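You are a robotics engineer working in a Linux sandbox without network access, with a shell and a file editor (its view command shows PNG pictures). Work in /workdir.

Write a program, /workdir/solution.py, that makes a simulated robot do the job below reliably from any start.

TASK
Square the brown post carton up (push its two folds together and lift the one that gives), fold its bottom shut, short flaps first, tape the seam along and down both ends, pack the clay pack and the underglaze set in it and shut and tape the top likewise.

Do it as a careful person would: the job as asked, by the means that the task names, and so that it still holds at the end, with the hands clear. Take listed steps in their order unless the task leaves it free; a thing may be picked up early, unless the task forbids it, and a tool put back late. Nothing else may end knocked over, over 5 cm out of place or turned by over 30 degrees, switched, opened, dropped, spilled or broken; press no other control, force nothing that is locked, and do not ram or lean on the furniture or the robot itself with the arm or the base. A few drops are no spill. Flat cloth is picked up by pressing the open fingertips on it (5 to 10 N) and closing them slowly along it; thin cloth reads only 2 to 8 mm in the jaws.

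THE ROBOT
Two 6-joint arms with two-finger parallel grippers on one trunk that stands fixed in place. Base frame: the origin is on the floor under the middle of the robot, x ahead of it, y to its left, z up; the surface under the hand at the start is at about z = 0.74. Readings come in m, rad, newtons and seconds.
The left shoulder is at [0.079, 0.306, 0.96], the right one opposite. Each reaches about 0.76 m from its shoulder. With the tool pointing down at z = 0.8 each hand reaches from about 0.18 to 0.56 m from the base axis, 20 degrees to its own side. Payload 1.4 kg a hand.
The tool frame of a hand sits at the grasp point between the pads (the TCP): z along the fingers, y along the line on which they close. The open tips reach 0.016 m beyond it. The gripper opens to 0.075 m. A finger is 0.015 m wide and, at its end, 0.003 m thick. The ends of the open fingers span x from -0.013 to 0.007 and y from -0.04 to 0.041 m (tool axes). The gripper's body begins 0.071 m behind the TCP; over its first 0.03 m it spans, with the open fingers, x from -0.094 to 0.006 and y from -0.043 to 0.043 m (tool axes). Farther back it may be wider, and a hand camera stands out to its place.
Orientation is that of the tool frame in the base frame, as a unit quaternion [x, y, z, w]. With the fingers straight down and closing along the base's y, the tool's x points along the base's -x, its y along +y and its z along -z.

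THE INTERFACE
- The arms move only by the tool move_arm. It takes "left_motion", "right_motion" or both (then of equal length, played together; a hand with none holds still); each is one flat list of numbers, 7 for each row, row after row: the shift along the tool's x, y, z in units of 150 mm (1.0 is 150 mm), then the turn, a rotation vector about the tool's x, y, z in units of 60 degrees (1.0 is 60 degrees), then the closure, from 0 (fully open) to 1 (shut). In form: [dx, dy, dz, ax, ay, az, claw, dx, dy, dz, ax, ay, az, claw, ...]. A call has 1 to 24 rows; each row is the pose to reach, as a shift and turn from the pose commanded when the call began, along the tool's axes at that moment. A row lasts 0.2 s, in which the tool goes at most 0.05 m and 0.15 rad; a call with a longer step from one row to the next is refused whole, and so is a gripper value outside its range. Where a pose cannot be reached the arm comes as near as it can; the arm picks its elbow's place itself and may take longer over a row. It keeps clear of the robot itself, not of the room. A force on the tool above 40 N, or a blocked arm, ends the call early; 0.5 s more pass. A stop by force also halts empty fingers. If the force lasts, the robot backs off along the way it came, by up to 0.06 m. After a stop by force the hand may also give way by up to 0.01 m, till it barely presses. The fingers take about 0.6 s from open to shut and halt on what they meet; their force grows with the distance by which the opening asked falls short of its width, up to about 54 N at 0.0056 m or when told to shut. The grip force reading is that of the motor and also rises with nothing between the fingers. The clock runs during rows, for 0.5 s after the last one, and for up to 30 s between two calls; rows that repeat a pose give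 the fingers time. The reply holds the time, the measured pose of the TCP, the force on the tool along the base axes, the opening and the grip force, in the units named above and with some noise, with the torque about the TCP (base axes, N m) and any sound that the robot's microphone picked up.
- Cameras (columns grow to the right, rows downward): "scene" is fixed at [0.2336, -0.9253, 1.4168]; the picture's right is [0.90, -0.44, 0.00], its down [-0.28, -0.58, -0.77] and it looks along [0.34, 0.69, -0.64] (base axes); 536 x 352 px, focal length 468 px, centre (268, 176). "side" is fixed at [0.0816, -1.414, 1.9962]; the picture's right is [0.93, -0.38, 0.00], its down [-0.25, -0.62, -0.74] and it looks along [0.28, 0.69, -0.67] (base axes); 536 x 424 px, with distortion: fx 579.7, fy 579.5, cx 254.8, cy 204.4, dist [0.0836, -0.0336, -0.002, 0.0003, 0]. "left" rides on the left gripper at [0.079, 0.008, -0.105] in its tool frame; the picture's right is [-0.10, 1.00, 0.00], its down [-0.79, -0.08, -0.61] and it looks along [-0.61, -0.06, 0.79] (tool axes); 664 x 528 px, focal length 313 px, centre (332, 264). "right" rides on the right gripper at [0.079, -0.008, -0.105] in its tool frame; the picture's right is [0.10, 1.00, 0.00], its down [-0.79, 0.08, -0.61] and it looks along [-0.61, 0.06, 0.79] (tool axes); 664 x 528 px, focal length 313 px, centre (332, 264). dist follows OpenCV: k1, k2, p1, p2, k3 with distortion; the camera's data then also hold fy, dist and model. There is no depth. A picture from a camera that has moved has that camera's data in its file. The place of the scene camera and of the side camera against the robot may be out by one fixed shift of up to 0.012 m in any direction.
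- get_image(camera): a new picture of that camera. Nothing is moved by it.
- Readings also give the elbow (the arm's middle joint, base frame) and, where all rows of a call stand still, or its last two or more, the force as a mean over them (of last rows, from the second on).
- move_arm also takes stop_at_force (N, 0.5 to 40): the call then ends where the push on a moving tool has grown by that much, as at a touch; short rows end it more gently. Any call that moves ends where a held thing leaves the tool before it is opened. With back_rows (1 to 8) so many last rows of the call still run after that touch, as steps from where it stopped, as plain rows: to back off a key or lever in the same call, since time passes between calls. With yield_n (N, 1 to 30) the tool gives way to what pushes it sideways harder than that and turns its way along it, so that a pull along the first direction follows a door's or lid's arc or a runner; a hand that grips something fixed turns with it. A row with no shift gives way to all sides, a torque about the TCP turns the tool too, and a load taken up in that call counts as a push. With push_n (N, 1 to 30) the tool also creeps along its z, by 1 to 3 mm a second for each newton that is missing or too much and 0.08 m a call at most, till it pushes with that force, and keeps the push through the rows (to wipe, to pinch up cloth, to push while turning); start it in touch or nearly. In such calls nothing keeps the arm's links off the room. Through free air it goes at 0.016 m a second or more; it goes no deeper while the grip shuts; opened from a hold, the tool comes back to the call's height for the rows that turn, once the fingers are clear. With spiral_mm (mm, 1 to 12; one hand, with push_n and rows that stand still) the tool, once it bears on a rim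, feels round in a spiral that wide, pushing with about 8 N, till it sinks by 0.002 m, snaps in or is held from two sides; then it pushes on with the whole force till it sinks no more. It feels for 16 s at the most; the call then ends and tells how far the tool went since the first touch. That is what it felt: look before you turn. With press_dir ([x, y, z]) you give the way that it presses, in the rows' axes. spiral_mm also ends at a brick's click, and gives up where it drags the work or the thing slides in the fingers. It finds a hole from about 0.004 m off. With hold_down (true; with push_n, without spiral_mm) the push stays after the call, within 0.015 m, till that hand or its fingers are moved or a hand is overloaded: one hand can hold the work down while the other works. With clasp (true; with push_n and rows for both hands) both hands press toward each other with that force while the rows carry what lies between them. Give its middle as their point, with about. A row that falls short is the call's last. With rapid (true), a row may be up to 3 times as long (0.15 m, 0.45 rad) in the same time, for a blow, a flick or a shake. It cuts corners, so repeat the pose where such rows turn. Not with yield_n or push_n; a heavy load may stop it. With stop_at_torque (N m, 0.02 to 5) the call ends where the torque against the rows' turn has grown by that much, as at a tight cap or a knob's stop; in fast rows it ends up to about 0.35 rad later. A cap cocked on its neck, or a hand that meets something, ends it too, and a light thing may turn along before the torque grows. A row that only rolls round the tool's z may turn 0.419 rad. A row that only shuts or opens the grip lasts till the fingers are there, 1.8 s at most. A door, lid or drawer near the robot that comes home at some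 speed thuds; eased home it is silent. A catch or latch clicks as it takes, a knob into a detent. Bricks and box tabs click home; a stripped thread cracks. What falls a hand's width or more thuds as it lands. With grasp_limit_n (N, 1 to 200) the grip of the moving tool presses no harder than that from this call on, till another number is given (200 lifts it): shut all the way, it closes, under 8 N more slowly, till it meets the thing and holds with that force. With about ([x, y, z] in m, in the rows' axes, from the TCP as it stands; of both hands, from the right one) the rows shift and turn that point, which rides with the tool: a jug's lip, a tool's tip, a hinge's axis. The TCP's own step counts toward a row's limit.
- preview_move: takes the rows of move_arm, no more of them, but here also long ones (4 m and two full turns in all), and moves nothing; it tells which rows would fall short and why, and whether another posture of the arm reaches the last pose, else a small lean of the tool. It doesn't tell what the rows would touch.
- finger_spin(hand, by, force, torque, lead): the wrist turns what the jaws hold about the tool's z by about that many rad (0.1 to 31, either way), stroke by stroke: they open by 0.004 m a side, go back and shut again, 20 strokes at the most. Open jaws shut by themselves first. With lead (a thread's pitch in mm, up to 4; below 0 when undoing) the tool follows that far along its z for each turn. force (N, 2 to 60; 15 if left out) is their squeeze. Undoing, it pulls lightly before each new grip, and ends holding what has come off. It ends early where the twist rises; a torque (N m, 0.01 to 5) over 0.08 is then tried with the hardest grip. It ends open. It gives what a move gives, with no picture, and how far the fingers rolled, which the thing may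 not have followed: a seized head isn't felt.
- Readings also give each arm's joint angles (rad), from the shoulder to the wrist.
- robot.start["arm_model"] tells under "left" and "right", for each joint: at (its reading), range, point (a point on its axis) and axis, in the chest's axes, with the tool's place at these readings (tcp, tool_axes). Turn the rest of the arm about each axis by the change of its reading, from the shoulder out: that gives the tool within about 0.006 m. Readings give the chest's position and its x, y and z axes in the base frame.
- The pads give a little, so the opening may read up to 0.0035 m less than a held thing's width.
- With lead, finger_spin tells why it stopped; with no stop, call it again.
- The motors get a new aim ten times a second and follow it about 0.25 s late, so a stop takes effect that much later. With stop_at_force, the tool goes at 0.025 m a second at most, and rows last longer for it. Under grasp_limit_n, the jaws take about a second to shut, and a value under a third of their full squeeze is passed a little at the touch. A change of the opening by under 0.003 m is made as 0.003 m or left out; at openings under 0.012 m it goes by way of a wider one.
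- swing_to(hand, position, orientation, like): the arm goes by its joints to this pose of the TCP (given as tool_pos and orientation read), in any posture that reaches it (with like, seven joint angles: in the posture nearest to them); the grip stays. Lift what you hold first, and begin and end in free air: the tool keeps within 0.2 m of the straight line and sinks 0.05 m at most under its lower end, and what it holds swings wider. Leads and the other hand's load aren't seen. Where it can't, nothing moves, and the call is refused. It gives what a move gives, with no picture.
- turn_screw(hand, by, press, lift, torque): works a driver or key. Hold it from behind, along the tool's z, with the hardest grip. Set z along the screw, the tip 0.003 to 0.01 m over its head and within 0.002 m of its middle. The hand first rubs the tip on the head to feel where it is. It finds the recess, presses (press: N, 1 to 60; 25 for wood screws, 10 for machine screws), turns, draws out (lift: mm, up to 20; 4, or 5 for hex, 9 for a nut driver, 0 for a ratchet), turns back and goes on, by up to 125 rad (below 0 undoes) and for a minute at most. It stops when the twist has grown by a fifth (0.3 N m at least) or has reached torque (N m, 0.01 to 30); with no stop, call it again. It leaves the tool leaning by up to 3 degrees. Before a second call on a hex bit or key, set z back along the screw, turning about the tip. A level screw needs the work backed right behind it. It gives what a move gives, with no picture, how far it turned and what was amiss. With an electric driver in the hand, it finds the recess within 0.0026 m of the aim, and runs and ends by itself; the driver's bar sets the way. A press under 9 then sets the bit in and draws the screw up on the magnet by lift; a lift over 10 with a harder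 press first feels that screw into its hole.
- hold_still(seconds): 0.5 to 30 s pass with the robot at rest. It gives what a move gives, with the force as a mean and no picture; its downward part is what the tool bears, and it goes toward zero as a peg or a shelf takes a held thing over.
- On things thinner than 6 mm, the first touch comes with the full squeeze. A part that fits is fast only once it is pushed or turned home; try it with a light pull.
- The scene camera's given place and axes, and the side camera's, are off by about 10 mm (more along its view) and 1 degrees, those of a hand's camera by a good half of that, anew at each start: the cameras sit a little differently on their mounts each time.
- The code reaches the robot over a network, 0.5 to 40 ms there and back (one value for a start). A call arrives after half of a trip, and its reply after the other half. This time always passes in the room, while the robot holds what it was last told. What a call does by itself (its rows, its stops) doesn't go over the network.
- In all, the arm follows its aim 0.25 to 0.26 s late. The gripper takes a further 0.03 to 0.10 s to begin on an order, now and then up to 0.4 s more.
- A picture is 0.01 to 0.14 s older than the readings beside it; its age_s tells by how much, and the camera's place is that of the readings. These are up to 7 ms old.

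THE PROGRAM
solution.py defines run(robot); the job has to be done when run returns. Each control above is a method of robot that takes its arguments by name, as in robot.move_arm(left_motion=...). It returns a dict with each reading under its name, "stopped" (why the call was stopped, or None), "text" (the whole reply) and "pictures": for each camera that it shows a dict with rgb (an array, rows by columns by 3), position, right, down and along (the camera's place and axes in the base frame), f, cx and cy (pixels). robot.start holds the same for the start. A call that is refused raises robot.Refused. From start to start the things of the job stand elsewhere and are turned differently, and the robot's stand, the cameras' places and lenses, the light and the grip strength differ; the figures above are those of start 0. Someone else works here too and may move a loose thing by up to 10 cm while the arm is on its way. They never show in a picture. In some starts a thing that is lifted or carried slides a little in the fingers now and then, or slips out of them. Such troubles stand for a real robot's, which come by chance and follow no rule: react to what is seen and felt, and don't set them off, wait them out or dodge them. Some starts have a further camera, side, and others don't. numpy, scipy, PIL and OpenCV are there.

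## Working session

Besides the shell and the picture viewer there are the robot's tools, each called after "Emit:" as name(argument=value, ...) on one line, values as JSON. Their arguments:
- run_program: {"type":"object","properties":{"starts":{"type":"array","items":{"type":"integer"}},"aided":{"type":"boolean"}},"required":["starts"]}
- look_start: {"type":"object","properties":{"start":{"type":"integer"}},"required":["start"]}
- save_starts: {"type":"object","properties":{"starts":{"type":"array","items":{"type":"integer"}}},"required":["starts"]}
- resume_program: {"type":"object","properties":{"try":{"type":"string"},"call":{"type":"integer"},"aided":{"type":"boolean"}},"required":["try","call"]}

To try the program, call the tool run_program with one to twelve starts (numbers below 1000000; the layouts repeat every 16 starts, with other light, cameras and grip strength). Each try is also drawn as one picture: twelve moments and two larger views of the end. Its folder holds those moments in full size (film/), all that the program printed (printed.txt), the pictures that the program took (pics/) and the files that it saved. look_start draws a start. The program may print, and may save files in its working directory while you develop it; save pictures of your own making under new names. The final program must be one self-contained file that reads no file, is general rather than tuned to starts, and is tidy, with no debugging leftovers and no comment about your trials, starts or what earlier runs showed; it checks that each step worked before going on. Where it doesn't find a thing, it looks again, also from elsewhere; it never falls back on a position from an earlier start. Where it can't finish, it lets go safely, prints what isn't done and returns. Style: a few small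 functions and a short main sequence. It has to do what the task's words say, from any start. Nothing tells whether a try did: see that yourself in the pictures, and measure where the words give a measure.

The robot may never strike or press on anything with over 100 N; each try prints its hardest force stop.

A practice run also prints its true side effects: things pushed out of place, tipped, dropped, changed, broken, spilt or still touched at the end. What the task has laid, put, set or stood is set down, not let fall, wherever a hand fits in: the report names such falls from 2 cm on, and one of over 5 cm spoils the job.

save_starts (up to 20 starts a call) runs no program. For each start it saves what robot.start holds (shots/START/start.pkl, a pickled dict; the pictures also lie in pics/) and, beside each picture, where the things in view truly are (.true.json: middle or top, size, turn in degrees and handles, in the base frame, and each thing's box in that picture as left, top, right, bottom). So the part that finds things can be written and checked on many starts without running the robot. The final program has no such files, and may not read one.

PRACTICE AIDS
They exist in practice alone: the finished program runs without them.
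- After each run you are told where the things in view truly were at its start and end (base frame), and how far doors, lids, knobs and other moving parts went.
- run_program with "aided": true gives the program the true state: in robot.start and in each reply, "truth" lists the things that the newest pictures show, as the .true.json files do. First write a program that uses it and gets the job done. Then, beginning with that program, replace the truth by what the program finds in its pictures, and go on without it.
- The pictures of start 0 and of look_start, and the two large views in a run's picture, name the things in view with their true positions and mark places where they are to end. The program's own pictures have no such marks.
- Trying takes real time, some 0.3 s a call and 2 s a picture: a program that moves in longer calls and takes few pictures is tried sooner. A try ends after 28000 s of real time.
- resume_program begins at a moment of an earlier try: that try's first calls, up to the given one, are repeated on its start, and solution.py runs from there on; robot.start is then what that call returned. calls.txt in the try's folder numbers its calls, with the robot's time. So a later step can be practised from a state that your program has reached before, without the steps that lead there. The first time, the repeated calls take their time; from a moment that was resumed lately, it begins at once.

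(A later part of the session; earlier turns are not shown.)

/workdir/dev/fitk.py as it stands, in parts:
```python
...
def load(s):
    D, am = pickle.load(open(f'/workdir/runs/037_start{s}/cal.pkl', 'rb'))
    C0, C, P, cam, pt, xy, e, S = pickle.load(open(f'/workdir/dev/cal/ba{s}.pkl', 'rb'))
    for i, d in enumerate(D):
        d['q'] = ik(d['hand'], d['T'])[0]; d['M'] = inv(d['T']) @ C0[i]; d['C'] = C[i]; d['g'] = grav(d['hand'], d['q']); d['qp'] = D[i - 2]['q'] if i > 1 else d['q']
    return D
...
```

```bash
cd /workdir; cat src/p4_find.py src/p5_hands.py src/p6_square.py
```

```text
def find_table(bot, views):
    """Learn the table's grey in each camera, and where its edges are."""
    for arm in bot.arms:
        spots = [(view, view.project(GRID[60:110:2, 60:280:2])) for view in views if view.arm is arm]
        colours = np.vstack([sample(view.rgb, at)[sample(view.free, at) > 0] for view, at in spots])
        arm.grey = np.median(colours[colours[:, 2] > 0.85 * colours[:, 0]], 0)
    top = (share(views, [view.mask(GREY) for view in views], GRID) > 0.6).astype(np.uint8)
    _, parts, sizes, _ = cv2.connectedComponentsWithStats(cv2.morphologyEx(top, cv2.MORPH_OPEN, np.ones((3, 3))))
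    top = parts == 1 + sizes[1:, -1].argmax()
    bot.front = GRID[top.sum(1) > 50, 0, 0].min()
    near = GRID[..., 0] < bot.front + 0.4
    ys = GRID[0, (top & near).sum(0) > 40, 1]
    bot.left_edge = ys.max()
    bot.table = near & (GRID[..., 0] > bot.front) & (GRID[..., 1] > ys.min()) & (GRID[..., 1] < ys.max())


def level_by(bot, views, things):
    """Tilt and lift the calibration so that these things lie on the table."""
    feet = []
    for thing in things:
        thing.seek(views, bot.table)
        if not thing.fit(views, [0.03, 0.03, 0, 0, 0, 0.8]):
            raise Trouble(f"the {thing.name} was not found")
        height, tilt = thing.T[2, 3], 0.02 * (thing is bot.carton)
        spread = np.r_[0.005, 0.005, 0.005, tilt, tilt, 0.03, 0 * thing.joints]
        T = thing.changed(thing.snap(views, thing.snap(views, 0 * spread, spread)[0], spread)[0])[0]
        under = [[u, v, -height] for u in (-0.11, 0.26) for v in (-0.12, 0.12)] if tilt else [-height * Z] * 2
        feet += list(put(T, np.array(under)))
        thing.T = level([*T[:2, 3], height], heading(T))
    x, y, z = np.transpose(feet)
    a, b, c = np.linalg.lstsq(np.c_[x, y, 1 + 0 * z], z, rcond=None)[0]
    upright = pose(-c * Z, rot([-b, a, 0]))
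    for arm in bot.arms:
        arm.base = upright @ arm.base
    for view in views:
        view.C = upright @ view.C
    if DEV: print(np.degrees([a, b]), c, put(upright, np.array(feet))[:, 2] * 1000)


def get_bearings(bot):
    bot.carton, bot.gun = Carton(), Gun()
    bot.packs = [Pack("clay pack", [0.1, 0.052, 0.034], GREEN, 3), Pack("underglaze set", [0.12, 0.045, 0.036], PURPLE, 1.5)]
    bot.things = [bot.carton, bot.gun, *bot.packs]
    views = survey(bot)
    if calibrate(bot, views) < 0.6:
        raise Trouble("the pictures do not agree with the arms' readings")
    find_table(bot, views)
    level_by(bot, views, [bot.carton])
    level_by(bot, views, bot.things)


def gaze(arm, target, eye=(0.28, 0.25, 0.31)):
    """The joint angles from which the hand's camera sees the target, from high up on its own side."""
    eye = np.array([eye[0], -arm.side * np.clip(eye[1] - arm.side * target[1], 0.15, 0.5), eye[2]])
    way = unit(target - eye)
    return arm.reach(tip(eye, way + 0.2 * unit(np.cross(way, np.cross(way, Z))), -Z))


def look(bot, thing, *bends):
    """Find a thing anew with both cameras; bends tell how unsure its joints are."""
    views, target = [], thing.shape(np.zeros(6 + len(thing.joints)), thing.faces).mean((0, 1))
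    for eye in (0.28, 0.25, 0.31), (0.42, 0.3, 0.33), (0.24, 0.15, 0.36):
        arms = [arm for arm in bot.arms if arm.holds is None]
        for arm in arms:
            arm.claw = 0.0
        bot.swing({arm: gaze(arm, target, eye) for arm in arms})
        views += [View(arm) for arm in arms]
        if thing.fit(views, [0.02, 0.02, 0, 0, 0, 0.3, *bends]):
            return
        thing.seek(views, bot.table)
        if thing.fit(views, [0.03, 0.03, 0, 0, 0, 0.8, *bends]):
            return
    raise Trouble(f"the {thing.name} was not found")


# ---------------------------------------------------------------- handling

def poke(arm, p, pitch=rad(58)):
    """The tool pose with the fingertips at p, pointing down and away from the shoulder."""
    out = unit((p - arm.base[:3, 3]) * [1, 1, 0])
    return tip(p, np.cos(pitch) * out - np.sin(pitch) * Z, -Z)


def raised(T, height):
    return moved(T, max(height - put(T, TIPS)[2], 0) * Z)


def travel(bot, goals, height):
    """Take the hands up to a height, across, and down to their poses."""
    bot.move({arm: [raised(arm.T, height)] for arm in goals})
    bot.swing({arm: arm.reach(raised(T, height)) for arm, T in goals.items()})
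    bot.move({arm: [T] for arm, T in goals.items()})


def lift_off(bot, arms, height=0.12):
    bot.move({arm: [moved(arm.T, height * Z)] for arm in arms})


def touch_down(bot, goals):
    """Lower the fingertips till they rest on what lies at their poses; give the poses where they do."""
    bot.settle({arm: moved(T, 0.008 * Z) for arm, T in goals.items()}, step=0.02)
    bot.move({arm: [moved(T, -0.007 * Z)] for arm, T in goals.items()}, step=0.005)
    return {arm: moved(T, (put(arm.T, TIPS) - put(T, TIPS)) * Z) for arm, T in goals.items()}


def steer(bot, start, end, points, press):
    """Press fingertips on points of a thing and slide it over the table from one frame to another."""
    def poses(part):
        return {arm: poke(arm, put(blend(start, end, part), np.array(p))) for arm, p in points.items()}

    for arm in points:
        arm.claw = 1.0
    travel(bot, {arm: moved(T, 0.03 * Z) for arm, T in poses(0).items()}, max(p[2] for p in points.values()) + 0.1)
    touch_down(bot, poses(0))
    bot.move({arm: [T] for arm, T in poses(0).items()}, {arm: -press * Z for arm in points})
    for part in np.linspace(0.25, 1, 4):
        ways = {arm: [poses(part - 0.125)[arm], T] for arm, T in poses(part).items()}
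        pulls = {arm: press * (0.4 * unit(put(b, TIPS) - put(a, TIPS)) - Z) for arm, (a, b) in ways.items()}
        bot.move(ways, pulls, step=0.012)
    lift_off(bot, points)


def clearance(T, other):
    """How far the open fingers stay from another pack."""
    fingers = np.array([[x, y, 0] for x in (-0.015, 0.007) for y in (-0.043, 0.043)])
    return (abs(put(inv(other.T) @ T, fingers)) - other.size / 2)[:, :2].max(1).min()


def best_grasp(arm, pack, grasps):
    """The grasp that is in reach, upright and clear of the other pack."""
    other = next(p for p in arm.bot.packs if p is not pack)
    return max(grasps, key=lambda G: min(arm.margin(pack.T @ G), 0.05) * 4 - 0.3 * (1 + G[2, 2])
               - abs(put(G, TIPS)[0]) + 15 * min(clearance(pack.T @ G, other), 0.008))


def pick(arm, thing, grasp):
    """Take a thing off the table."""
    bot, arm.claw = arm.bot, 0.0
    travel(bot, {arm: moved(thing.T @ grasp, 0.1 * Z)}, 0.24)
    before = thing.T
    if not thing.fit([View(arm)]) or norm(between(before, thing.T) * [1, 1, 1, 0, 0, 0.1]) > 0.025:
        raise Trouble(f"the {thing.name} is no longer where it was")
    T = thing.T @ grasp
    bot.settle({arm: moved(T, 0.045 * Z)})
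    bot.settle({arm: T}, step=0.015)
    if norm(put(arm.T, TIPS) - put(T, TIPS)) > 0.008:
        raise Trouble(f"the fingers did not get round the {thing.name}")
    arm.grip(1.0, thing.squeeze)
    if abs(arm.width - thing.width) > 0.007:
        arm.grip(0.0)
        raise Trouble(f"the {thing.name} is not in the fingers")
    arm.holds, thing.hand = thing, inv(thing.T) @ arm.T
    thing.hand[1, 3] = grasp[1, 3]
    arm.load = thing.weight, inv(thing.hand)[:3, 3]
    arm.move(moved(arm.T, 0.05 * Z), step=0.02)


def set_down(arm, place, claw=0.0):
    """Lower the held thing to a pose and let go of it."""
    bot, thing = arm.bot, arm.holds
    T = place @ thing.hand
    bot.settle({arm: moved(T, 0.02 * Z)}, step=0.02)
    arm.load = 0.0, TIPS
    arm.move(moved(T, -0.004 * Z), step=0.006)
    arm.move(arm.T)
    arm.grip(claw)
    arm.holds, thing.T = None, place
    arm.move(moved(arm.T, 0.06 * Z), step=0.02)


def withdraw(bot):
    """Get both hands up and free, whatever they were doing."""
    for arm in bot.arms:
        if arm.holds is not None and arm.width < arm.holds.width - 0.008:
            arm.holds, arm.load = None, (0.0, TIPS)
    bot.move({arm: [raised(moved(arm.T, -0.04 * arm.T[:3, 2]), 0.1), raised(moved(arm.T, -0.04 * arm.T[:3, 2]), 0.29)]
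              for arm in bot.arms}, step=0.025)
    for arm in bot.arms:
        if arm.holds is not None:
            travel(bot, {arm: moved(arm.holds.T @ arm.holds.hand, 0.06 * Z)}, 0.29)
            set_down(arm, arm.holds.T)


def until(bot, done, act, check, what, tries=4):
    """Act and check till it is done."""
    for _ in range(tries):
        if done():
            return
        try:
            act()
        except Trouble as trouble:
            print(f"{what}: {trouble}")
            withdraw(bot)
        check()
    if not done():
        raise Trouble(f"{what} did not work")


# ---------------------------------------------------------------- making room and squaring up

def flat_spot(bot):
    return level([max(0.47, bot.front + 0.15), max(bot.gun.T[1, 3] + 0.44, -0.12), 0], -np.pi / 2)


def berths(bot):
    """The two places at the table's left end where the packs wait."""
    x, y = max(bot.front + 0.07, 0.37), min(bot.left_edge - 0.05, 0.38)
    return np.array([[x, y, 0], [x + 0.135, y, 0]])


def parked(bot, pack):
    return norm((berths(bot) - pack.T[:3, 3])[:, :2], axis=1).min() < 0.03


def park(bot, pack):
    """Move a pack to the table's left end; from out of reach, first draw it nearer."""
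    arm, other = bot.left, next(p for p in bot.packs if p is not pack)
    grasp = best_grasp(arm, pack, pack.grasps(15, 25, 35, 45))
    if arm.margin(pack.T @ grasp) < -0.1:
        nearer = 0.11 * unit((arm.base[:3, 3] - pack.T[:3, 3]) * [1, 1, 0])
        return steer(bot, pack.T, moved(pack.T, nearer), {arm: pack.size * Z / 2}, 7)
    berth = max(berths(bot), key=lambda p: norm(p - other.T[:3, 3])) + pack.size * Z / 2
    place = max((level(berth, yaw) for yaw in (0, np.pi)), key=lambda P: arm.margin(P @ grasp))
    pick(arm, pack, grasp)
    travel(bot, {arm: moved(place @ pack.hand, 0.05 * Z)}, 0.07)
    set_down(arm, place)
    lift_off(bot, [arm])


def near(A, B, shift, turn):
    d = between(A, B)
    return norm(d[:3]) < shift and norm(d[3:]) < turn


def make_room(bot):
    """Put the packs aside and slide the flat carton to where both hands reach it."""
    carton, spot = bot.carton, flat_spot(bot)
    for pack in sorted(bot.packs, key=lambda p: -p.T[1, 3]):
        until(bot, lambda: parked(bot, pack), lambda: park(bot, pack), lambda: look(bot, pack),
              f"moving the {pack.name} aside", 5)
    look(bot, carton)
    points = {bot.left: [-0.06, -0.02, 0.007], bot.right: [0.2, -0.02, 0.011]}
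    until(bot, lambda: near(carton.frame, spot, 0.025, rad(7)), lambda: steer(bot, carton.frame, spot, points, 5),
          lambda: look(bot, carton), "sliding the carton into reach")


def lift_fold(bot, furthest):
    """Hold the lower layer by its flap, and lift the right fold and push it toward the left one.

    Folded card springs back, so it is bent well past square.
    """
    left, right, F = bot.left, bot.right, bot.carton.frame

    def holder(v, z):
        return F @ tip([0.02, v, z], [0.1, 0.66, -0.75], -X)

    def lifter(u, z):
        return F @ tip([u, -0.03, z], [-0.55, 0.3, -0.75], -Y)

    def arc(angle):
        cos, sin = np.cos(rad(angle)), np.sin(rad(angle))
        return lifter(0.11 + 0.136 * cos, 0.003 + 0.125 * sin - 0.012 * cos)

    left.claw = right.claw = 1.0
    travel(bot, {left: holder(-0.14, 0.03), right: lifter(0.278, 0.03)}, 0.2)
    rest = touch_down(bot, {left: holder(-0.14, 0), right: lifter(0.278, 0)})
    zl, zr = (put(rest[arm], TIPS)[2] for arm in bot.arms)
    for v in np.linspace(-0.138, -0.118, 5):
        bot.settle({left: holder(v, zl + 0.0045)})
    left.move(holder(-0.118, zl + 0.0015), force=-9 * Z)
    bot.settle({right: lifter(0.275, zr + 0.001)})
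    right.move(lifter(0.245, zr + 0.001), step=0.005)
    right.move(*map(arc, (10, 15, *range(20, 91, 10))), step=0.008)
    return arc, lifter
```

```bash
cd /workdir/src; cat mk.py dbg.py x2.py smoke.py off.py
```

```text
#!/usr/bin/env python3
"""mk.py [exp.py [run ck]]: no argument builds the final program"""
import zlib, sys, glob, base64, pickle, os
os.chdir('/workdir/src')
src = ''.join(open(f).read() for f in sorted(glob.glob('p[0-9]_*.py')))
if len(sys.argv) > 1:
    res = 'None'
    if len(sys.argv) > 2:
        d = sorted(glob.glob('/workdir/runs/%s*' % ('' if sys.argv[2] == 'last' else sys.argv[2])))[-1]
        raw = open(f'{d}/ck_{sys.argv[3]}.pkl', 'rb').read()
        res = repr(base64.b64encode(raw).decode()); print('resume', os.path.basename(d), pickle.loads(zlib.decompress(raw))['n'])
    src += f'\nRESUME = {res}\n' + open('dbg.py').read() + open(sys.argv[1]).read()
compile(src, 'solution.py', 'exec')
open('../solution.py', 'w').write(src)


# ======== dev layer
import pickle, base64, time, zlib
np.set_printoptions(precision=4, suppress=True, linewidth=200)
class Proxy:
    def __init__(s, robot, n): s._r, s.n, s.start, s.Refused, s.t, s.last = robot, n, robot.start, robot.Refused, 0, robot.start
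    def __getattr__(s, k):
        f = getattr(s._r, k)
        def g(*a, **kw):
            s.n += 1
            r = f(*a, **kw); s.t = r.get('time', s.t); s.seen = r
            if k != 'get_image': s.last = r
            for l in r.get('text', '').split('\n'):
                if k != 'get_image' and not l.startswith(('time', 'stops so', 'stopped in', 'left_', 'right_', 'chest', 'left joints', 'right joints')): print('NOTE', s.n, l[:200])
            return r
        return g
def begin(robot):
    if RESUME is None: return Bot(Proxy(robot, 0))
    d = pickle.loads(zlib.decompress(base64.b64decode(RESUME))); b = Bot.__new__(Bot); b.robot = Proxy(robot, d['n']); b.__dict__.update(d['bot'])
    b.arms = b.left, b.right = Arm.__new__(Arm), Arm.__new__(Arm); b.things = []
    for c, v in d['things']:
        t = globals()[c]; t = t.__new__(t); t.__dict__.update(v); b.things.append(t)
    b.carton, b.gun, *b.packs = b.things
    for a, s in zip(b.arms, d['arms']): a.__dict__.update(s); a.bot = b; a.holds = None if s['holds'] is None else b.things[s['holds']]
    return b
def ck(b, name):
    plain = {k: v for k, v in b.__dict__.items() if k not in ('robot', 'arms', 'left', 'right', 'things', 'carton', 'gun', 'packs')}
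    arms = [dict({k: v for k, v in a.__dict__.items() if k != 'bot'}, holds=None if a.holds is None else b.things.index(a.holds)) for a in b.arms]
    open(f'ck_{name}.pkl', 'wb').write(zlib.compress(pickle.dumps(dict(n=b.robot.n, bot=plain, things=[(type(t).__name__, t.__dict__) for t in b.things], arms=arms))))
    print('CK', name, b.robot.n, 't', round(b.robot.t))
def tr(r): return {t['name'].replace('brown post carton ', ''): t for t in r.get('truth', [])}
def truth(b, cams=('scene',)):
    out = {}
    for c in cams: out.update(tr(b.robot.get_image(camera=c)))
    return out
def show(t, tag=''):
    s = str(tag) + ' '
    for n, v in sorted(t.items(), key=lambda k: k[0].split()[::-1]):
        if 'now' in v and ('flap' in n or n == 'left wall'): s += ''.join(w[0] for w in n.split())[:2] + '=%.0f ' % v['now']
    for n in ('brown post carton',):
        if n in t: v = t[n]; s += f"| {v['centre']} y{v['yaw']:.0f} t{v['tilt']} "
    print(s)
def st(b, tag=''):
    r = b.robot.last
    print(tag, *[f"{a.name[0].upper()} {(put(a.T, TIPS) * 1000).round().astype(int)} F{np.array(r[a.name + '_contact_force']).round().astype(int)}" for a in b.arms])
_reach = Arm.reach
LEAN = {}
def _logreach(s, T):
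    q = _reach(s, T)
    if s.margin(T) < 0:
        d = between(T @ pose(TIPS), s.place(q) @ pose(TIPS)); k = (s.name, getattr(s.bot.robot, 'n', 0))
        LEAN[k] = max(LEAN.get(k, (0,)), (round(float(np.degrees(norm(d[3:]))), 1), round(float(norm(d[:3]) * 1000), 1), T[:3, 3].round(2).tolist(), np.degrees(s.angles(T)).round().tolist()))
    return q
Arm.reach = _logreach
_send = Bot.send
def _logsend(s, orders, **kw):
    for k, v in LEAN.items():
        if v[0] > 8 and v[2][2] < 0.2 or v[1] > 4: print('LEAN', k, v)
    LEAN.clear(); return _send(s, orders, **kw)
Bot.send = _logsend
def dumpviews(views, name, extra=None):
    pickle.dump(([dict(hand=v.arm.name, read=v.read, png=cv2.imencode('.png', v.rgb)[1], C=v.C, f=v.f, centre=v.centre) for v in views], extra), open(name + '.pkl', 'wb'))
VIEWS = []
_vinit = View.__init__
def _loginit(s, arm):
    _vinit(s, arm); s.truth = tr(getattr(arm.bot.robot, 'seen', {})); TRUTH.update(s.truth); s.n = getattr(arm.bot.robot, 'n', 0); VIEWS.append(s)
View.__init__ = _loginit
TRUTH = {}
NAMES = {'carton': 'brown post carton', 'tape gun': 'red tape gun'}
_fit = Thing.fit
FITS = []
def _f(s, views, *a, **k):
    before = (s.T.copy(), s.joints.copy()); r = _fit(s, views, *a, **k); t = {}
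    for v in views: t.update(v.truth)
    g = t.get(NAMES.get(s.name, s.name), {}); p = put(s.T, -0.0765 * Z) if s.name == 'carton' else s.T[:3, 3]
    if len(views) < 20 or not r:
        print(f"fit {views[-1].n} {s.name[:6]} {int(r)} f{s.filled:.2f} s{s.sharp:.2f} {(s.T[:3, 3] * 1000).round().astype(int)} y{np.degrees(heading(s.T)):.0f}", *(['err', ((p + 0.74 * Z - g['centre']) * 1000).round().astype(int), 'y', g['yaw']] if g else []), np.degrees(s.joints).round().astype(int) if len(s.joints) else '')
        if s.name == 'carton': show(t, '    true')
        FITS.append((s.name, [v.n for v in views], before, (s.T, s.joints), a, t))
    return r
Thing.fit = _f
def dump():
    keep = {n for f in FITS for n in f[1]}
    pickle.dump(({v.n: dict(hand=v.arm.name, read=v.read, png=cv2.imencode('.png', v.rgb)[1], C=v.C, f=v.f, centre=v.centre, grey=getattr(v.arm, 'grey', None), free=cv2.imencode('.png', v.free)[1], truth=v.truth) for v in VIEWS if v.n in keep or hasattr(v, 'keep')}, FITS), open('views.pkl', 'wb'))
def steps(b, *fs):
    try:
        for f in fs:
            f(b); ck(b, f.__name__)
    finally: dump()
def see(b, tag='', cams=('scene',)): st(b, tag); t = truth(b, cams); show(t, '    '); return t
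DEV = False
def test_regain(b):
    for a in b.arms:
        print('lag before', np.degrees(a.read - a.sent).round(2)); a.regain(); print('lag after', np.degrees(a.read - a.sent).round(2))
def opened(b):
    arc, lifter = lift_fold(b, 0); see(b, 'up')
def run(robot):
    b = begin(robot)
    steps(b, get_bearings, test_regain, make_room, opened)
"""run ../solution.py against a kinematic stand-in; LAY=n picks the layout"""
import pickle, sys, os, zlib, numpy as np, tempfile
G = {}; exec(open('/workdir/solution.py').read(), G); os.chdir(tempfile.mkdtemp()); globals().update({k: G[k] for k in 'level rad X Y Z'.split()})
class Fake:
    class Refused(Exception): pass
    def __init__(s):
        s.start = pickle.load(open('/workdir/shots/4/start.pkl', 'rb')); s.b = G['Bot'](s); s.r = {k: v for k, v in s.start.items() if k != 'pictures'}; s.r.update(stopped=None, text='time', time=0)
        if G.get('RESUME'):
            for a, d in zip(s.b.arms, pickle.loads(zlib.decompress(G['base64'].b64decode(G['RESUME'])))['arms']): a.sent = a.read = d['sent']; s.r[a.name + '_joint angles'] = np.insert(a.sent, 2, 0)
    def move_arm(s, **k):
        for a in s.b.arms:
            if a.name + '_motion' in k:
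                rows = np.array(k[a.name + '_motion']).reshape(-1, 7); assert len(rows) <= 24; T0 = P = a.place(a.sent)
                for r in rows:
                    T = T0 @ G['screw'](r[:6] * np.repeat([0.15, np.pi / 3], 3)); d = G['between'](P, T); P = T
                    assert np.linalg.norm(d[:3]) <= 0.05 and np.linalg.norm(d[3:]) <= 0.15, d
                    a.sent = a.angles(T); a.read = np.clip(a.read, a.sent - G['FRICTION'], a.sent + G['FRICTION'])
                s.r[a.name + '_joint angles'] = np.insert(a.read, 2, 0); s.r[a.name + '_width'] = max(0.075 * (1 - r[6]), {25: 0.048, 200: 0.022}.get(k.get('grasp_limit_n'), s.r[a.name + '_width'] if s.r[a.name + '_width'] < 0.05 else 0))
        s.r['time'] += 0.5 + 0.2 * len(rows); return dict(s.r)
    def hold_still(s, seconds): s.r['time'] += seconds; return dict(s.r)
    def swing_to(s, **k): return dict(s.r)
    def get_image(s, camera): return dict(pictures={camera: s.start['pictures'][camera]}, truth=[], text='')
G['Thing'].fit = lambda *a, **k: True
def bearings(b):
    L = pickle.load(open('/workdir/src/lay.pk', 'rb'))[int(os.environ.get('LAY', 0))]
    b.things = b.carton, b.gun, *b.packs = G['Carton'](), G['Gun'](), G['Pack']('clay pack', [.1, .052, .034], G['GREEN'], 3), G['Pack']('underglaze set', [.12, .045, .036], G['PURPLE'], 1.5)
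    for t, k in zip(b.things, ('brown post carton', 'red tape gun', 'clay pack', 'underglaze set')): t.T = level([*L[k][:2], t.T[2, 3]], rad(L[k][2]))
    b.front, b.left_edge = float(os.environ.get('FRONT', 0.36)), b.gun.T[1, 3] + 0.88
    for a in b.arms: a.grey = np.array([140, 150, 145.])
    b.swing({a: G['HOME'] for a in b.arms})
G['get_bearings'] = bearings
_steer = G['steer']
def steer(bot, start, end, *a):
    _steer(bot, start, end, *a); t = min(bot.things, key=lambda t: np.linalg.norm(t.T[:2, 3] - start[:2, 3])); t.T = end @ np.linalg.inv(start) @ t.T
G['steer'] = steer
f = Fake(); G['run'](f); print('smoke ok', round(f.r['time']))
"""offline helpers"""
import glob, pickle, sys, time, os
import numpy as np
exec(''.join(open(f).read() for f in sorted(glob.glob('/workdir/src/p[0-9]_*.py'))))
np.set_printoptions(precision=4, suppress=True, linewidth=200)
class Fake:
    def __init__(s, start): s.start = start
    def get_image(s, camera): return s.reply
def fakebot(start=None):
    return Bot(Fake(start or pickle.load(open('/workdir/shots/4/start.pkl', 'rb'))))
def loadviews(b, path, keepC=True):
    L, extra = pickle.load(open(path, 'rb')); out = []
    for d in L:
        r = dict(b.robot.start); r[d['hand'] + '_joint angles'] = np.insert(d['read'], 2, 0)
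        r['pictures'] = {d['hand']: dict(rgb=cv2.imdecode(d['png'], 1), f=d['f'], cx=d['centre'][0] + .5, cy=d['centre'][1] + .5)}
        b.robot.reply = r; getattr(b, d['hand']).read = d['read']; v = View(getattr(b, d['hand'])); out.append(v)
        if keepC: v.C = d['C']
    return out
def save(ims, cols=3, sc=1.0):
    ims = [cv2.resize(i, None, fx=sc, fy=sc, interpolation=cv2.INTER_AREA if sc < 1 else cv2.INTER_CUBIC) for i in ims]
    h = max(i.shape[0] for i in ims); w = max(i.shape[1] for i in ims); cols = min(cols, len(ims))
    out = np.zeros((h * ((len(ims) + cols - 1) // cols), w * cols, 3), np.uint8)
    for k, i in enumerate(ims): out[k // cols * h:k // cols * h + i.shape[0], k % cols * w:k % cols * w + i.shape[1]] = i
    cv2.imwrite('/workdir/v/a.png', out[:, :, ::-1]); print(out.shape)
def loadcal(path):
    start, T = pickle.load(open(path + '/survey.pkl', 'rb'))[1]
    b = fakebot(start); V = loadviews(b, path + '/survey.pkl'); Cs, E = pickle.load(open(path + '/cal.pk', 'rb'))
    for v, C in zip(V, Cs): v.C = C
    for a, e in zip(b.arms, E): a.zero, a.base, a.skew = e
    return b, V, T
def draw(v, *things):
    im = v.rgb.copy()
    for t in things:
        x = np.zeros(6 + len(t.joints)); E = t.shape(x, t.edges); F = t.shape(x, t.faces)
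        P = np.vstack([np.linspace(a, b, int(norm(b - a) / 0.004) + 2) for a, b in E])
        for u in v.project(P[~hidden(P, F, v.C[:3, 3])]):
            if (u > 0).all() and (u < [663, 527]).all(): im[int(u[1] + .5), int(u[0] + .5)] = (0, 255, 255)
    return im
def desc(t): return f"{t.name[:6]} {(t.T[:3, 3] * 1000).round(1)} yaw {np.degrees(heading(t.T)):.1f} z-axis {np.degrees(t.T[:2, 2]).round(2)} {np.degrees(t.joints).round().astype(int) if len(t.joints) else ''}"
def things(b):
    b.things = b.carton, b.gun, *b.packs = Carton(), Gun(), Pack('clay', [.1, .052, .034], GREEN, 3), Pack('glaze', [.12, .045, .036], PURPLE, 2)
class OV(View):
    def __init__(s, d, n):
        s.__dict__.update(d); s.n = n; s.rgb = cv2.imdecode(d['png'], 1); s.free = cv2.imdecode(d['free'], 0); s.arm = type('A', (), dict(grey=d['grey'], name=d['hand'], side=1 if d['hand'] == 'right' else -1))
        r, g, b = np.log(cv2.GaussianBlur(s.rgb.astype(np.float32), (0, 0), 0.7) + 25).transpose(2, 0, 1); s.tone = np.dstack([r - b, 2 * g - r - b, 0.2 * (r + g + b)])
def run_dir(r): return sorted(glob.glob('/workdir/runs/%s*' % ('' if r == 'last' else r)))[-1]
def loadfits(r):
    V, F = pickle.load(open(run_dir(r) + '/views.pkl', 'rb')); return {n: OV(d, n) for n, d in V.items()}, F
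def make(name, state):
    t = Carton() if name == 'carton' else Gun() if name == 'tape gun' else Pack(name, [.1, .052, .034], GREEN, 3) if 'clay' in name else Pack(name, [.12, .045, .036], PURPLE, 1.5)
    t.T, t.joints = state[0].copy(), state[1].copy(); return t
def tint(v, t):
    im = draw(v, t); m = t.mask(v); e = (m > 0) & (cv2.erode(m, np.ones((3, 3))) == 0); im[e] = (255, 255, 0); return im
def crop(v, t, im, n=330):
    c = v.project(t.T[:3, 3]); x, y = np.clip(c - n // 2, 0, [664 - n, 528 - n]).astype(int); return im[y:y + n, x:x + n]
def refit(V, f, spread=None):
    t = make(f[0], f[2]); r = t.fit([V[n] for n in f[1]], *([spread] if spread is not None else f[4])); print(f[1][-1], int(r), f'f{t.filled:.2f} s{t.sharp:.2f}', desc(t)); return t
DEV = True
```

```bash
cd /workdir/dev; for f in e3 f2 f3 h2 h3 h7 t1; do echo "#### $f"; cat $f.py; done; ls ../runs
```

```text
#### e3
def run(robot):
    b = begin(robot); R, L = b.R, b.L
    t = tr(robot.start)['brown post carton']
    c = np.array(t['centre'][:2] + [0.74]); yaw = rad(t['yaw']); u = np.array([np.cos(yaw), np.sin(yaw), 0]); v = np.cross(Z, u)
    L.claw = R.claw = 1.0
    zl = unit(0.66 * v + 0.1 * u - 0.75 * Z); zr = unit(0.3 * v - 0.55 * u - 0.75 * Z)
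    pl = c + 0.02 * u - 0.138 * v; pr = c + 0.275 * u - 0.03 * v
    Tl = lambda p: tip(p, zl, -u); Tr = lambda p: tip(p, zr, -v)
    b.play(L=plan(L, [Tl(pl + 0.15 * Z), Tl(pl + 0.025 * Z)]), R=plan(R, [Tr(pr + 0.15 * Z), Tr(pr + 0.025 * Z)])); st(b, 'above'); print(L.q)
    touch(b, L, -Z); zl0 = L.T[2, 3]
    touch(b, R, -Z); st(b, 'touch'); zr0 = R.T[2, 3]
    T = Tl(pl); T[2, 3] = zl0 + 0.0045
    for s in np.arange(0, 0.021, 0.005):
        G = moved(T, s * v); settle(b, L, G, 3)
    b.look('left'); show(truth(b, ['scene']))
    glide(b, L, moved(G, -0.003 * Z), F=-9 * Z); st(b, 'pin'); b.look('left'); print('height', L.T[2, 3] - zl0)
    T = Tr(pr); T[2, 3] = zr0 + 0.001; settle(b, R, T, 2)
    glide(b, R, moved(T, -0.03 * u), step=0.005); st(b, 'in')
    ck(b, 'a')
    def arc(th):
        t = rad(th)
        return Tr(c + 0.11 * u - 0.03 * v + 0.15 * (np.cos(t) * u + np.sin(t) * Z) + 0.003 * Z + (-0.014 * u - 0.012 * Z) * np.cos(t) - 0.025 * Z * np.sin(t))
    for ths in ((10, 15), (20, 30), (40, 50, 60), (70, 80, 90)):
        glide(b, R, *[arc(t) for t in ths], step=0.008); st(b, ths[-1]); show(truth(b, ['scene']))
    b.look('left')
    b.S.update(c=c, u=u, v=v, zl0=zl0, zr0=zr0)
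    ck(b, 'b')
    glide(b, R, *[arc(t) for t in (80, 70, 60, 50, 40)], step=0.01); show(truth(b, ['scene']), 'released')
    b.take(b.robot.hold_still(seconds=10)); show(truth(b, ['scene']), '10 s')
    glide(b, R, *[arc(t) for t in range(50, 121, 10)], step=0.01); st(b); show(truth(b, ['scene']), 'over')
    glide(b, R, *[arc(t) for t in range(110, 49, -10)], step=0.01); show(truth(b, ['scene']), 'released')
    b.take(b.robot.hold_still(seconds=10)); show(truth(b, ['scene', 'side']), '10 s')
    ck(b, 'c')
#### f2
def pinch(p, u, phi, gam=rad(25)):
    v = np.cross(Z, u); d = np.cos(phi) * v - np.sin(phi) * Z
    return pose(p, aim(np.cos(gam) * d - np.sin(gam) * u, u))
def run(robot):
    b = begin(robot); R, L = b.R, b.L
    u = unit([0.017, -1, 0]); v = np.cross(Z, u); p = np.array([0.412, -0.02, 0.897])
    R.claw = 0.0
    G = pinch(p, u, rad(8))
    glide(b, L, moved(L.T, 0.1 * Z - 0.03 * X), moved(L.T, 0.13 * Z + 0.35 * Y))
    glide(b, R, moved(R.T, 0.06 * Z - 0.1 * X), pinch(p - 0.07 * v - 0.2 * Y + 0.02 * Z, u, rad(30)), moved(G, -0.06 * v))
    settle(b, R, G)
    R.claw = 1.0; b.play(R=[R.cmd] * 5)
    R.load = (0.11, np.array([0, 0, 0.1]))
    p1 = np.array([0.49, -0.085, 1.0])
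    glide(b, R, *[pinch(p + (p1 - p) * np.array([s * s, s, np.sin(s * np.pi / 2)]), u, rad(8 + 76 * s)) for s in np.linspace(0.1, 1, 10)], step=0.015, turn=0.07)
    glide(b, R, pinch(p1 + [0.01, 0, -0.02], u, rad(84)), step=0.005); show(truth(b, ['scene']))
    R.load = None; H = R.T.copy(); glide(b, R, moved(H, -0.004 * Z), F=-3 * Z)
    t = truth(b, ['scene', 'side']); show(t); c, u = box(t); print(c, u)
    b.S.update(c=c, u=u); ck(b, 'up')
    L.claw = 1.0; v = np.cross(Z, u)
    def P(sg, th):
        th = rad(th); i = -sg * u; p = np.r_[c[:2], 0.914 + 0.008] + sg * 0.11 * u + 0.055 * (np.sin(th) * i + np.cos(th) * Z) + 0.008 * (np.sin(th) * Z - np.cos(th) * i)
        el = rad(40) + th * 0.15
        return tip(p, np.cos(el) * i - np.sin(el) * Z + 0.25 * v, -Z)
    def sweep(a, z): glide(b, L, *[P(-1, t) for t in np.linspace(a, z, 12)], step=0.015)
    glide(b, L, moved(P(-1, -30), 0.06 * Y + 0.03 * Z), P(-1, -30)); st(b)
    th = -30
    for top, wait in ((45, 0), (95, 0), (135, 0), (160, 0), (160, 20)):
        sweep(th, top); st(b, top)
        if wait: b.take(b.robot.hold_still(seconds=wait))
        show(truth(b, ['scene'])); th = max(-10, top - 110)
        sweep(top, th); show(truth(b, ['scene']), 'released')
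    b.take(b.robot.hold_still(seconds=20)); show(truth(b, ['scene', 'side']), '20 s')
    ck(b, 'short')
#### f3
def run(robot):
    b = begin(robot); R, L = b.R, b.L
    c, u = b.S['c'], b.S['u']; v = np.cross(Z, u)
    L.claw = 1.0
    W = lambda d: tip(np.r_[c[:2], 0.88] - (0.113 - d) * u - 0.02 * v, u - 0.7 * Z + 0.3 * v, -Z)
    glide(b, L, moved(W(-0.05), 0.08 * Z), W(-0.03), W(0.11), step=0.015); show(truth(b, ['scene']), 'pushed')
    for k in range(3): b.take(b.robot.hold_still(seconds=30))
    glide(b, L, W(-0.03), moved(W(-0.05), 0.08 * Z), step=0.015); show(truth(b, ['scene']), 'free')
    H = R.T.copy(); glide(b, R, moved(H, 0.025 * Z), step=0.01); show(truth(b, ['scene']), 'lifted')
    b.take(b.robot.hold_still(seconds=10)); show(truth(b, ['scene']), 'lifted 10 s')
    glide(b, R, H, step=0.005)
    R.claw = 0.5; b.play(R=[R.cmd] * 5); glide(b, R, moved(R.T, -0.06 * R.T[:3, 2]), moved(R.T, 0.07 * Z - 0.2 * Y - 0.1 * X))
    t = truth(b, ['scene', 'side']); show(t); c, u = box(t); print(c, u); v = np.cross(Z, u)
    b.S.update(c=c, u=u); ck(b, 'up')
    L.claw = R.claw = 0.0
    def P(sg, th):
        th = rad(th); i = -sg * u; p = np.r_[c[:2], 0.914 + 0.008] + sg * 0.11 * u + 0.06 * (np.sin(th) * i + np.cos(th) * Z) + 0.008 * (np.sin(th) * Z - np.cos(th) * i)
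        el = rad(35) + th * 0.15
        return tip(p, np.cos(el) * i - np.sin(el) * Z, -Z)
    def sweep(a, z): both(b, [P(-1, t) for t in np.linspace(a, z, 12)], [P(1, t) for t in np.linspace(a, z, 12)], step=0.015)
    both(b, [moved(P(-1, -30), 0.06 * Y + 0.03 * Z), P(-1, -30)], [moved(P(1, -30), -0.06 * Y + 0.03 * Z), P(1, -30)])
    sweep(-30, 20); st(b); show(truth(b, ['scene']))
    sweep(20, 50); st(b); show(truth(b, ['scene']))
    L.claw = R.claw = 1.0; th = 50
    ck(b, 'half')
    for top, wait in ((95, 0), (135, 0), (160, 0), (160, 30)):
        sweep(th, top); st(b, top)
        if wait: b.take(b.robot.hold_still(seconds=wait))
        show(truth(b, ['scene'])); th = max(-10, top - 110)
        sweep(top, th); show(truth(b, ['scene']), 'released')
    b.take(b.robot.hold_still(seconds=20)); show(truth(b, ['scene', 'side']), '20 s')
    ck(b, 'short')
#### h2
def run(robot):
    b = begin(robot); R, L = b.R, b.L
    c, u = b.S['c'], b.S['u']; v = np.cross(Z, u)
    def P(sg, d, h, el=68):
        i = -sg * u; el = rad(el)
        return tip(np.r_[c[:2], 0.914 + h] + sg * (0.11 - d) * u, np.cos(el) * i - np.sin(el) * Z, -Z)
    def pair(*A, **k): both(b, [P(-1, *a) for a in A], [P(1, *a) for a in A], step=0.015, **k)
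    pair((0.03, 0.05), (0.04, 0.0), (0.04, -0.04)); st(b); show(truth(b, ['scene']))
    pair((0.035, -0.065)); st(b); show(truth(b, ['scene']))
    b.take(b.robot.hold_still(seconds=20))
    pair((0.04, -0.04), (0.04, 0.05)); t = truth(b, ['scene', 'side']); show(t, 'released'); c, u = box(t); v = np.cross(Z, u); print(c, u)
    b.S.update(c=c, u=u); ck(b, 'short')
    def Q(sg, th, r=0.05):
        th = rad(th); i = -sg * v; p = np.r_[c[:2], 0.9175 + 0.008] + sg * 0.076 * v + sg * 0.015 * u + r * (np.sin(th) * i + np.cos(th) * Z) + 0.012 * (np.sin(th) * Z - np.cos(th) * i)
        return tip(p, -sg * u * 0.7 + 0.15 * v - 0.75 * Z, -Z)
    def sweep(a, z): both(b, [Q(-1, t) for t in np.linspace(a, z, 12)], [Q(1, t) for t in np.linspace(a, z, 12)], step=0.015)
    both(b, [moved(L.T, 0.06 * Z), moved(Q(-1, -25), 0.07 * Z), Q(-1, -25)], [moved(R.T, 0.06 * Z), moved(Q(1, -25), 0.07 * Z), Q(1, -25)]); st(b); show(truth(b, ['scene']))
    sweep(-25, 45); st(b); show(truth(b, ['scene']))
    sweep(45, 70); st(b); show(truth(b, ['scene']))
    sweep(70, 100); st(b); show(truth(b, ['scene']))
    A, B = L.T.copy(), R.T.copy()
    both(b, [moved(A, -0.003 * Z)], [moved(B, -0.003 * Z)], -7 * Z, -7 * Z); st(b); show(truth(b, ['scene']))
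    ck(b, 'long')
#### h3
def run(robot):
    b = begin(robot); R, L = b.R, b.L
    c, u = b.S['c'], b.S['u']; v = np.cross(Z, u)
    def Q(sg, w, h):
        p = np.r_[c[:2], 0.9175 + 0.012 + h] + sg * w * v + sg * 0.005 * u
        return tip(p, -sg * u * 0.7 + 0.15 * v - 0.75 * Z, -Z)
    both(b, [moved(L.T, 0.06 * Z), Q(-1, 0.11, 0.13), Q(-1, 0.11, 0.06), Q(-1, 0.085, 0.06)], [moved(R.T, 0.06 * Z), Q(1, 0.11, 0.13), Q(1, 0.11, 0.06), Q(1, 0.085, 0.06)])
    A = [(0.078 - 0.06 * np.sin(t), 0.06 * np.cos(t)) for t in rad(np.arange(10, 91, 10))]
    def each(FL, FR): st(b); print('   ff', FL.round(1), FR.round(1)); show(truth(b, ['scene']))
    FL, FR = follow(b, [Q(-1, *a) for a in A], [Q(1, *a) for a in A], 2 * v, -2 * v, each=each)
    b.S.update(FL=FL, FR=FR)
    ck(b, 'long')
#### h7
def run(robot):
    b = begin(robot); R, L = b.R, b.L
    def see(tag, cams=('scene',)): print(tag, 'roller', roller(R), 'F', R.F, 'LF', L.F); t = truth(b, cams); show(t, tag); return t
    both(b, [moved(L.T, 0.01 * Z), moved(L.T, 0.09 * Z - 0.02 * X)], [moved(R.T, 0.01 * Z), moved(R.T, 0.09 * Z + 0.02 * X)], step=0.015)
    L.claw = 0.0
    both(b, [moved(L.T, 0.08 * Y + 0.02 * Z)], [moved(R.T, -0.25 * Y + 0.02 * Z)])
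    W = lambda y, z: tip([0.438, y, z], -Y - 0.9 * Z, -Z)
    glide(b, L, W(0.07, 0.98), W(0.06, 0.87), W(-0.10, 0.87), W(-0.06, 0.87), W(-0.06, 1.02), step=0.02)
    t = see('free', ('scene', 'side')); c, u = box(t); v = np.cross(Z, u); c[2] = 0; print(c, u)
    H = lambda h: tip(c - 0.07 * u + (0.93 + h) * Z, 0.7 * u - 0.7 * Z, -Z)
    settle(b, L, H(0.07))
    glide(b, L, H(0.03), F=-4 * Z, step=0.01)
    L.claw = 0.3
    glide(b, L, H(0.0), H(-0.008), F=-13 * Z, step=0.01); t = see('held', ('scene', 'side'))
    c, u = box(t); c[2] = 0; print(c, u); b.S.update(c=c, u=u)
    take_gun(b, [0.511, -0.511, 0.769], rad(27))
    s = -u
    G = lambda a, z, l: gun(c + a * s + z * Z, s, rad(l))
    glide(b, R, moved(R.T, 0.15 * Z)); glide(b, R, *arc(R, G(-0.22, 0.89, -10))); settle(b, R, G(-0.16, 0.855, -10))
    ck(b, 'ready')
    def go(*A, F): glide(b, R, *[G(*a) for a in A], F=F, at=AT, step=0.008, turn=0.05)
    go((-0.128, 0.855, -10), F=0 * s); go((-0.124, 0.855, -10), F=4 * s); see('wall')
    go((-0.124, 0.90, -5), F=3 * s + 2 * Z); see('up')
    go((-0.124, 0.919, 0), F=1.5 * s + 2 * Z)
    go((-0.120, 0.928, 10), (-0.11, 0.931, 20), F=1.5 * s - 1 * Z); see('top')
    go((-0.02, 0.931, 25), F=1.0 * s - 5 * Z); see('mid'); b.look('left')
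    ck(b, 'mid')
    glide(b, L, moved(L.T, 0.02 * Z), moved(L.T, 0.04 * Z + 0.1 * s), moved(L.T, 0.05 * Z + 0.3 * s + 0.05 * X), step=0.03); see('let go')
    go((0.05, 0.931, 40), F=1.0 * s - 5 * Z); see('on')
    go((0.10, 0.931, 60), F=1.0 * s - 4 * Z); see('end')
    ck(b, 'end')
    go((0.115, 0.929, 65), (0.123, 0.922, 70), (0.126, 0.91, 70), F=-1.5 * Z); see('round')
    go((0.124, 0.88, 70), F=-1.5 * Z); see('down')
    go((0.124, 0.85, 70), F=-1.5 * Z); see('down'); b.look('left')
    ck(b, 'down')
#### t1
def clasp(c, u, phi, gap=0.113, beta=rad(35)):
    v = np.cross(Z, u); d = np.cos(phi) * v - np.sin(phi) * Z
    return [tip(c - sg * gap * u, sg * np.cos(beta) * u + np.sin(beta) * d, -d) for sg in (1, -1)]
def run(robot):
    b = begin(robot); R, L = b.R, b.L
    c = np.array([0.521, -0.006, 0.828]); u = unit([0.017, -1, 0])
    L.claw = R.claw = 0.0
    Tl, Tr = clasp(c, u, rad(20), 0.15)
    b.play(L=plan(L, [moved(L.T, 0.1 * Z - 0.03 * X), moved(L.T, 0.13 * Z + 0.2 * Y), moved(Tl, 0.1 * Z - 0.05 * X), Tl]), R=plan(R, [moved(Tr, 0.05 * Z), Tr])); st(b)
    b.look('left'); b.look('right')
    Tl, Tr = clasp(c, u, rad(20), 0.115)
    both(b, [Tl], [Tr], step=0.01); st(b)
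    f = 8
    Tl, Tr = clasp(c, u, rad(20))
    both(b, [Tl], [Tr], f * u, -f * u); st(b, 'clasp'); show(truth(b, ['scene']))
    c1 = np.array([0.45, -0.03, 0.91])
    P = [clasp(c + (c1 - c) * s, u, rad(20)) for s in np.linspace(0, 1, 8)]
    both(b, [p[0] for p in P], [p[1] for p in P], f * u, -f * u); st(b, 'lift'); show(truth(b, ['scene']))
    for p0 in (20, 42.5, 65, 87.5):
        P = [clasp(c1, u, rad(ph)) for ph in np.linspace(p0, p0 + 22.5, 6)]
        both(b, [p[0] for p in P], [p[1] for p in P], f * u, -f * u); st(b, 'turn'); show(truth(b, ['scene']))
    P = [clasp(c1 + s * np.array([-0.02, 0, -0.04]), u, rad(110)) for s in np.linspace(0, 1, 8)]
    both(b, [p[0] for p in P], [p[1] for p in P], f * u, -f * u); st(b, 'down'); show(truth(b, ['scene']))
    c2 = c1 + [-0.02, 0, -0.04]
    Tl, Tr = clasp(c2, u, rad(110), 0.15)
    both(b, [Tl], [Tr], step=0.01); st(b, 'free'); t = truth(b, ['scene', 'side']); show(t)
    for k in t.values(): print(k['name'], k.get('centre'))
    ck(b, 'up')
002_start0
003_start4
004_start4
005_start1
006_start4
007_start3
007_start4
008_start4
009_start4
010_start4
011_start13
012_start4
013_start4
014_start4
015_start4
016_start4
017_start4
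018_start4
019_start4
020_start4
021_start4
022_start4
023_start4
024_start4
025_start4
026_start4
027_start4
028_start4
029_start4
030_start4
031_start4
032_start4
033_start4
034_start4
035_start4
036_start4
037_start3
037_start4
037_start5
038_start0
038_start13
038_start8
039_start0
039_start13
039_start8
040_start0
040_start8
```

```bash
cd /workdir; ls shots | head -30; python3 -c "
import json
for t in json.load(open('shots/4/pics/000_scene.true.json')) if isinstance(json.load(open('shots/4/pics/000_scene.true.json')),list) else json.load(open('shots/4/pics/000_scene.true.json')).get('things'): print(t)
" | cut -c1-330; ls runs/036_start4 runs/040_start8; cat dev/gun.py
```

```text
0
1
10
11
12
13
14
15
2
3
4
5
6
7
8
9
{'name': 'brown post carton', 'centre': [0.503, -0.067, 0.742], 'size': [0.22, 0.101, 0.004], 'yaw': -91.0, 'tilt': 0, 'foot_top_z': [0.74, 0.743]}
{'name': 'clay pack', 'centre': [0.441, 0.291, 0.757], 'size': [0.1, 0.052, 0.034], 'yaw': -136.0, 'tilt': 0, 'foot_top_z': [0.74, 0.774], 'box': [327, 125, 358, 146]}
{'name': 'brown post carton inside', 'top': [0.459, -0.066, 0.818], 'size': [0.208, 0.138], 'yaw': -91.0}
{'name': 'underglaze set', 'centre': [0.432, 0.163, 0.758], 'size': [0.12, 0.045, 0.036], 'yaw': 16.0, 'tilt': 0, 'foot_top_z': [0.74, 0.776], 'box': [294, 132, 331, 163]}
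{'name': 'red tape gun', 'centre': [0.511, -0.511, 0.769], 'size': [0.307, 0.125, 0.058], 'yaw': 27.0, 'tilt': 0, 'foot_top_z': [0.74, 0.798], 'handles': [[0.436, -0.57, 0.769]], 'box': [68, 236, 156, 320]}
{'name': 'brown post carton left bottom flap', 'centre': [0.419, -0.03, 0.748], 'handles': [[0.389, -0.053, 0.749]], 'moves': 'turns', 'axis': [-0.02, -1.0, 0.03], 'pivot': [0.458, -0.031, 0.748], 'now': 0.0, 'shut_open': [90.0, 0.0], 'box': [236, 154, 286, 186]}
{'name': 'brown post carton front bottom flap', 'centre': [0.415, -0.065, 0.742], 'handles': [[0.386, -0.029, 0.742]], 'moves': 'turns', 'axis': [0.02, 1.0, 0.0], 'pivot': [0.453, -0.066, 0.742], 'now': 0.0, 'shut_open': [90.0, 0.0]}
{'name': 'brown post carton left wall', 'centre': [0.504, -0.032, 0.748], 'moves': 'turns', 'axis': [-1.0, 0.02, 0.0], 'pivot': [0.503, -0.107, 0.749], 'now': 2.0, 'shut_open': [90.0, 0.0], 'box': [247, 169, 303, 208]}
{'name': 'brown post carton right bottom flap', 'centre': [0.414, -0.25, 0.744], 'handles': [[0.385, -0.226, 0.744]], 'moves': 'turns', 'axis': [0.02, 1.0, -0.03], 'pivot': [0.453, -0.251, 0.744], 'now': -0.0, 'shut_open': [90.0, 0.0]}
{'name': 'brown post carton back bottom flap', 'centre': [0.411, -0.215, 0.751], 'handles': [[0.381, -0.25, 0.751]], 'moves': 'turns', 'axis': [-0.02, -1.0, 0.0], 'pivot': [0.45, -0.216, 0.751], 'now': 0.0, 'shut_open': [90.0, 0.0], 'box': [171, 169, 245, 215]}
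{'name': 'brown post carton right wall', 'centre': [0.499, -0.252, 0.744], 'moves': 'turns', 'axis': [-1.0, 0.02, 0.0], 'pivot': [0.501, -0.177, 0.743], 'now': 2.0, 'shut_open': [90.0, 0.0]}
{'name': 'brown post carton left top flap', 'centre': [0.589, -0.034, 0.748], 'handles': [[0.619, -0.035, 0.748]], 'moves': 'turns', 'axis': [0.02, 1.0, -0.03], 'pivot': [0.551, -0.033, 0.748], 'now': 0.0, 'shut_open': [90.0, 0.0], 'box': [262, 189, 317, 228]}
{'name': 'brown post carton back wall', 'centre': [0.5, -0.217, 0.751], 'moves': 'turns', 'axis': [-1.0, 0.02, 0.0], 'pivot': [0.498, -0.327, 0.749], 'now': 178.0, 'shut_open': [90.0, 0.0], 'box': [178, 185, 262, 244]}
{'name': 'brown post carton front top flap', 'centre': [0.592, -0.069, 0.742], 'handles': [[0.622, -0.07, 0.742]], 'moves': 'turns', 'axis': [-0.02, -1.0, 0.0], 'pivot': [0.554, -0.068, 0.742], 'now': 0.0, 'shut_open': [90.0, 0.0], 'box': [254, 208, 317, 242]}
{'name': 'cloths class drawer', 'centre': [0.434, -0.892, 1.005], 'handles': [[0.326, -0.892, 1.004]], 'moves': 'slides', 'axis': [-1.0, 0.0, 0.0], 'now': 0.0, 'shut_open': [0.0, 0.176]}
{'name': 'kidneys class drawer', 'centre': [0.434, -0.892, 0.897], 'handles': [[0.326, -0.892, 0.896]], 'moves': 'slides', 'axis': [-1.0, 0.0, 0.0], 'now': 0.0, 'shut_open': [0.0, 0.176]}
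runs/036_start4:
calls.txt
film
film.png
log.pkl
pics
printed.txt
solution.py

runs/040_start8:
calls.txt
ck_get_bearings.pkl
ck_test_regain.pkl
film
film.png
pics
printed.txt
solution.py
views.pkl
ROLLER = np.array([0.1415, -0.0505, 0])
inv = np.linalg.inv
def grip(alpha=rad(20), gx=-0.07):
    z = np.array([np.sin(alpha), 0, -np.cos(alpha)])
    return pose([gx, -0.017, -0.005], np.column_stack([np.cross(-Y, z), -Y, z]))
GRIP = grip()
def gun(p, s, lean):
    gx = -np.cos(lean) * Z - np.sin(lean) * s; gz = np.cross(Z, s); R = np.column_stack([gx, np.cross(gz, gx), gz])
    return pose(p - R @ ROLLER, R) @ GRIP
AT = (inv(GRIP) @ [*ROLLER, 1])[:3]
LOAD = (0.42, (inv(GRIP) @ [0.01, 0, 0, 1])[:3])
def roller(a): return (a.T @ [*AT, 1])[:3]
def take_gun(b, c, yaw):
    R = b.R; R.claw = 0.0
    for d in range(0, 40, 2):
        H = pose(c, rot(Z * yaw)) @ GRIP; G = pose(H[:3, 3], rot(Z * rad(d)) @ H[:3, :3])
        if ik('right', G)[1] > 0.1: break
    print('misaligned', d)
    glide(b, R, *arc(R, moved(G, 0.1 * Z))); settle(b, R, moved(G, 0.04 * Z)); b.look('right'); settle(b, R, G); b.look('right')
    R.claw = 1.0; b.play(R=[R.cmd] * 5); print('width', R.width, R.grip); st(b)
    R.load = LOAD
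    glide(b, R, moved(G, 0.08 * Z), step=0.02); st(b, 'lifted'); print(R.M)
```

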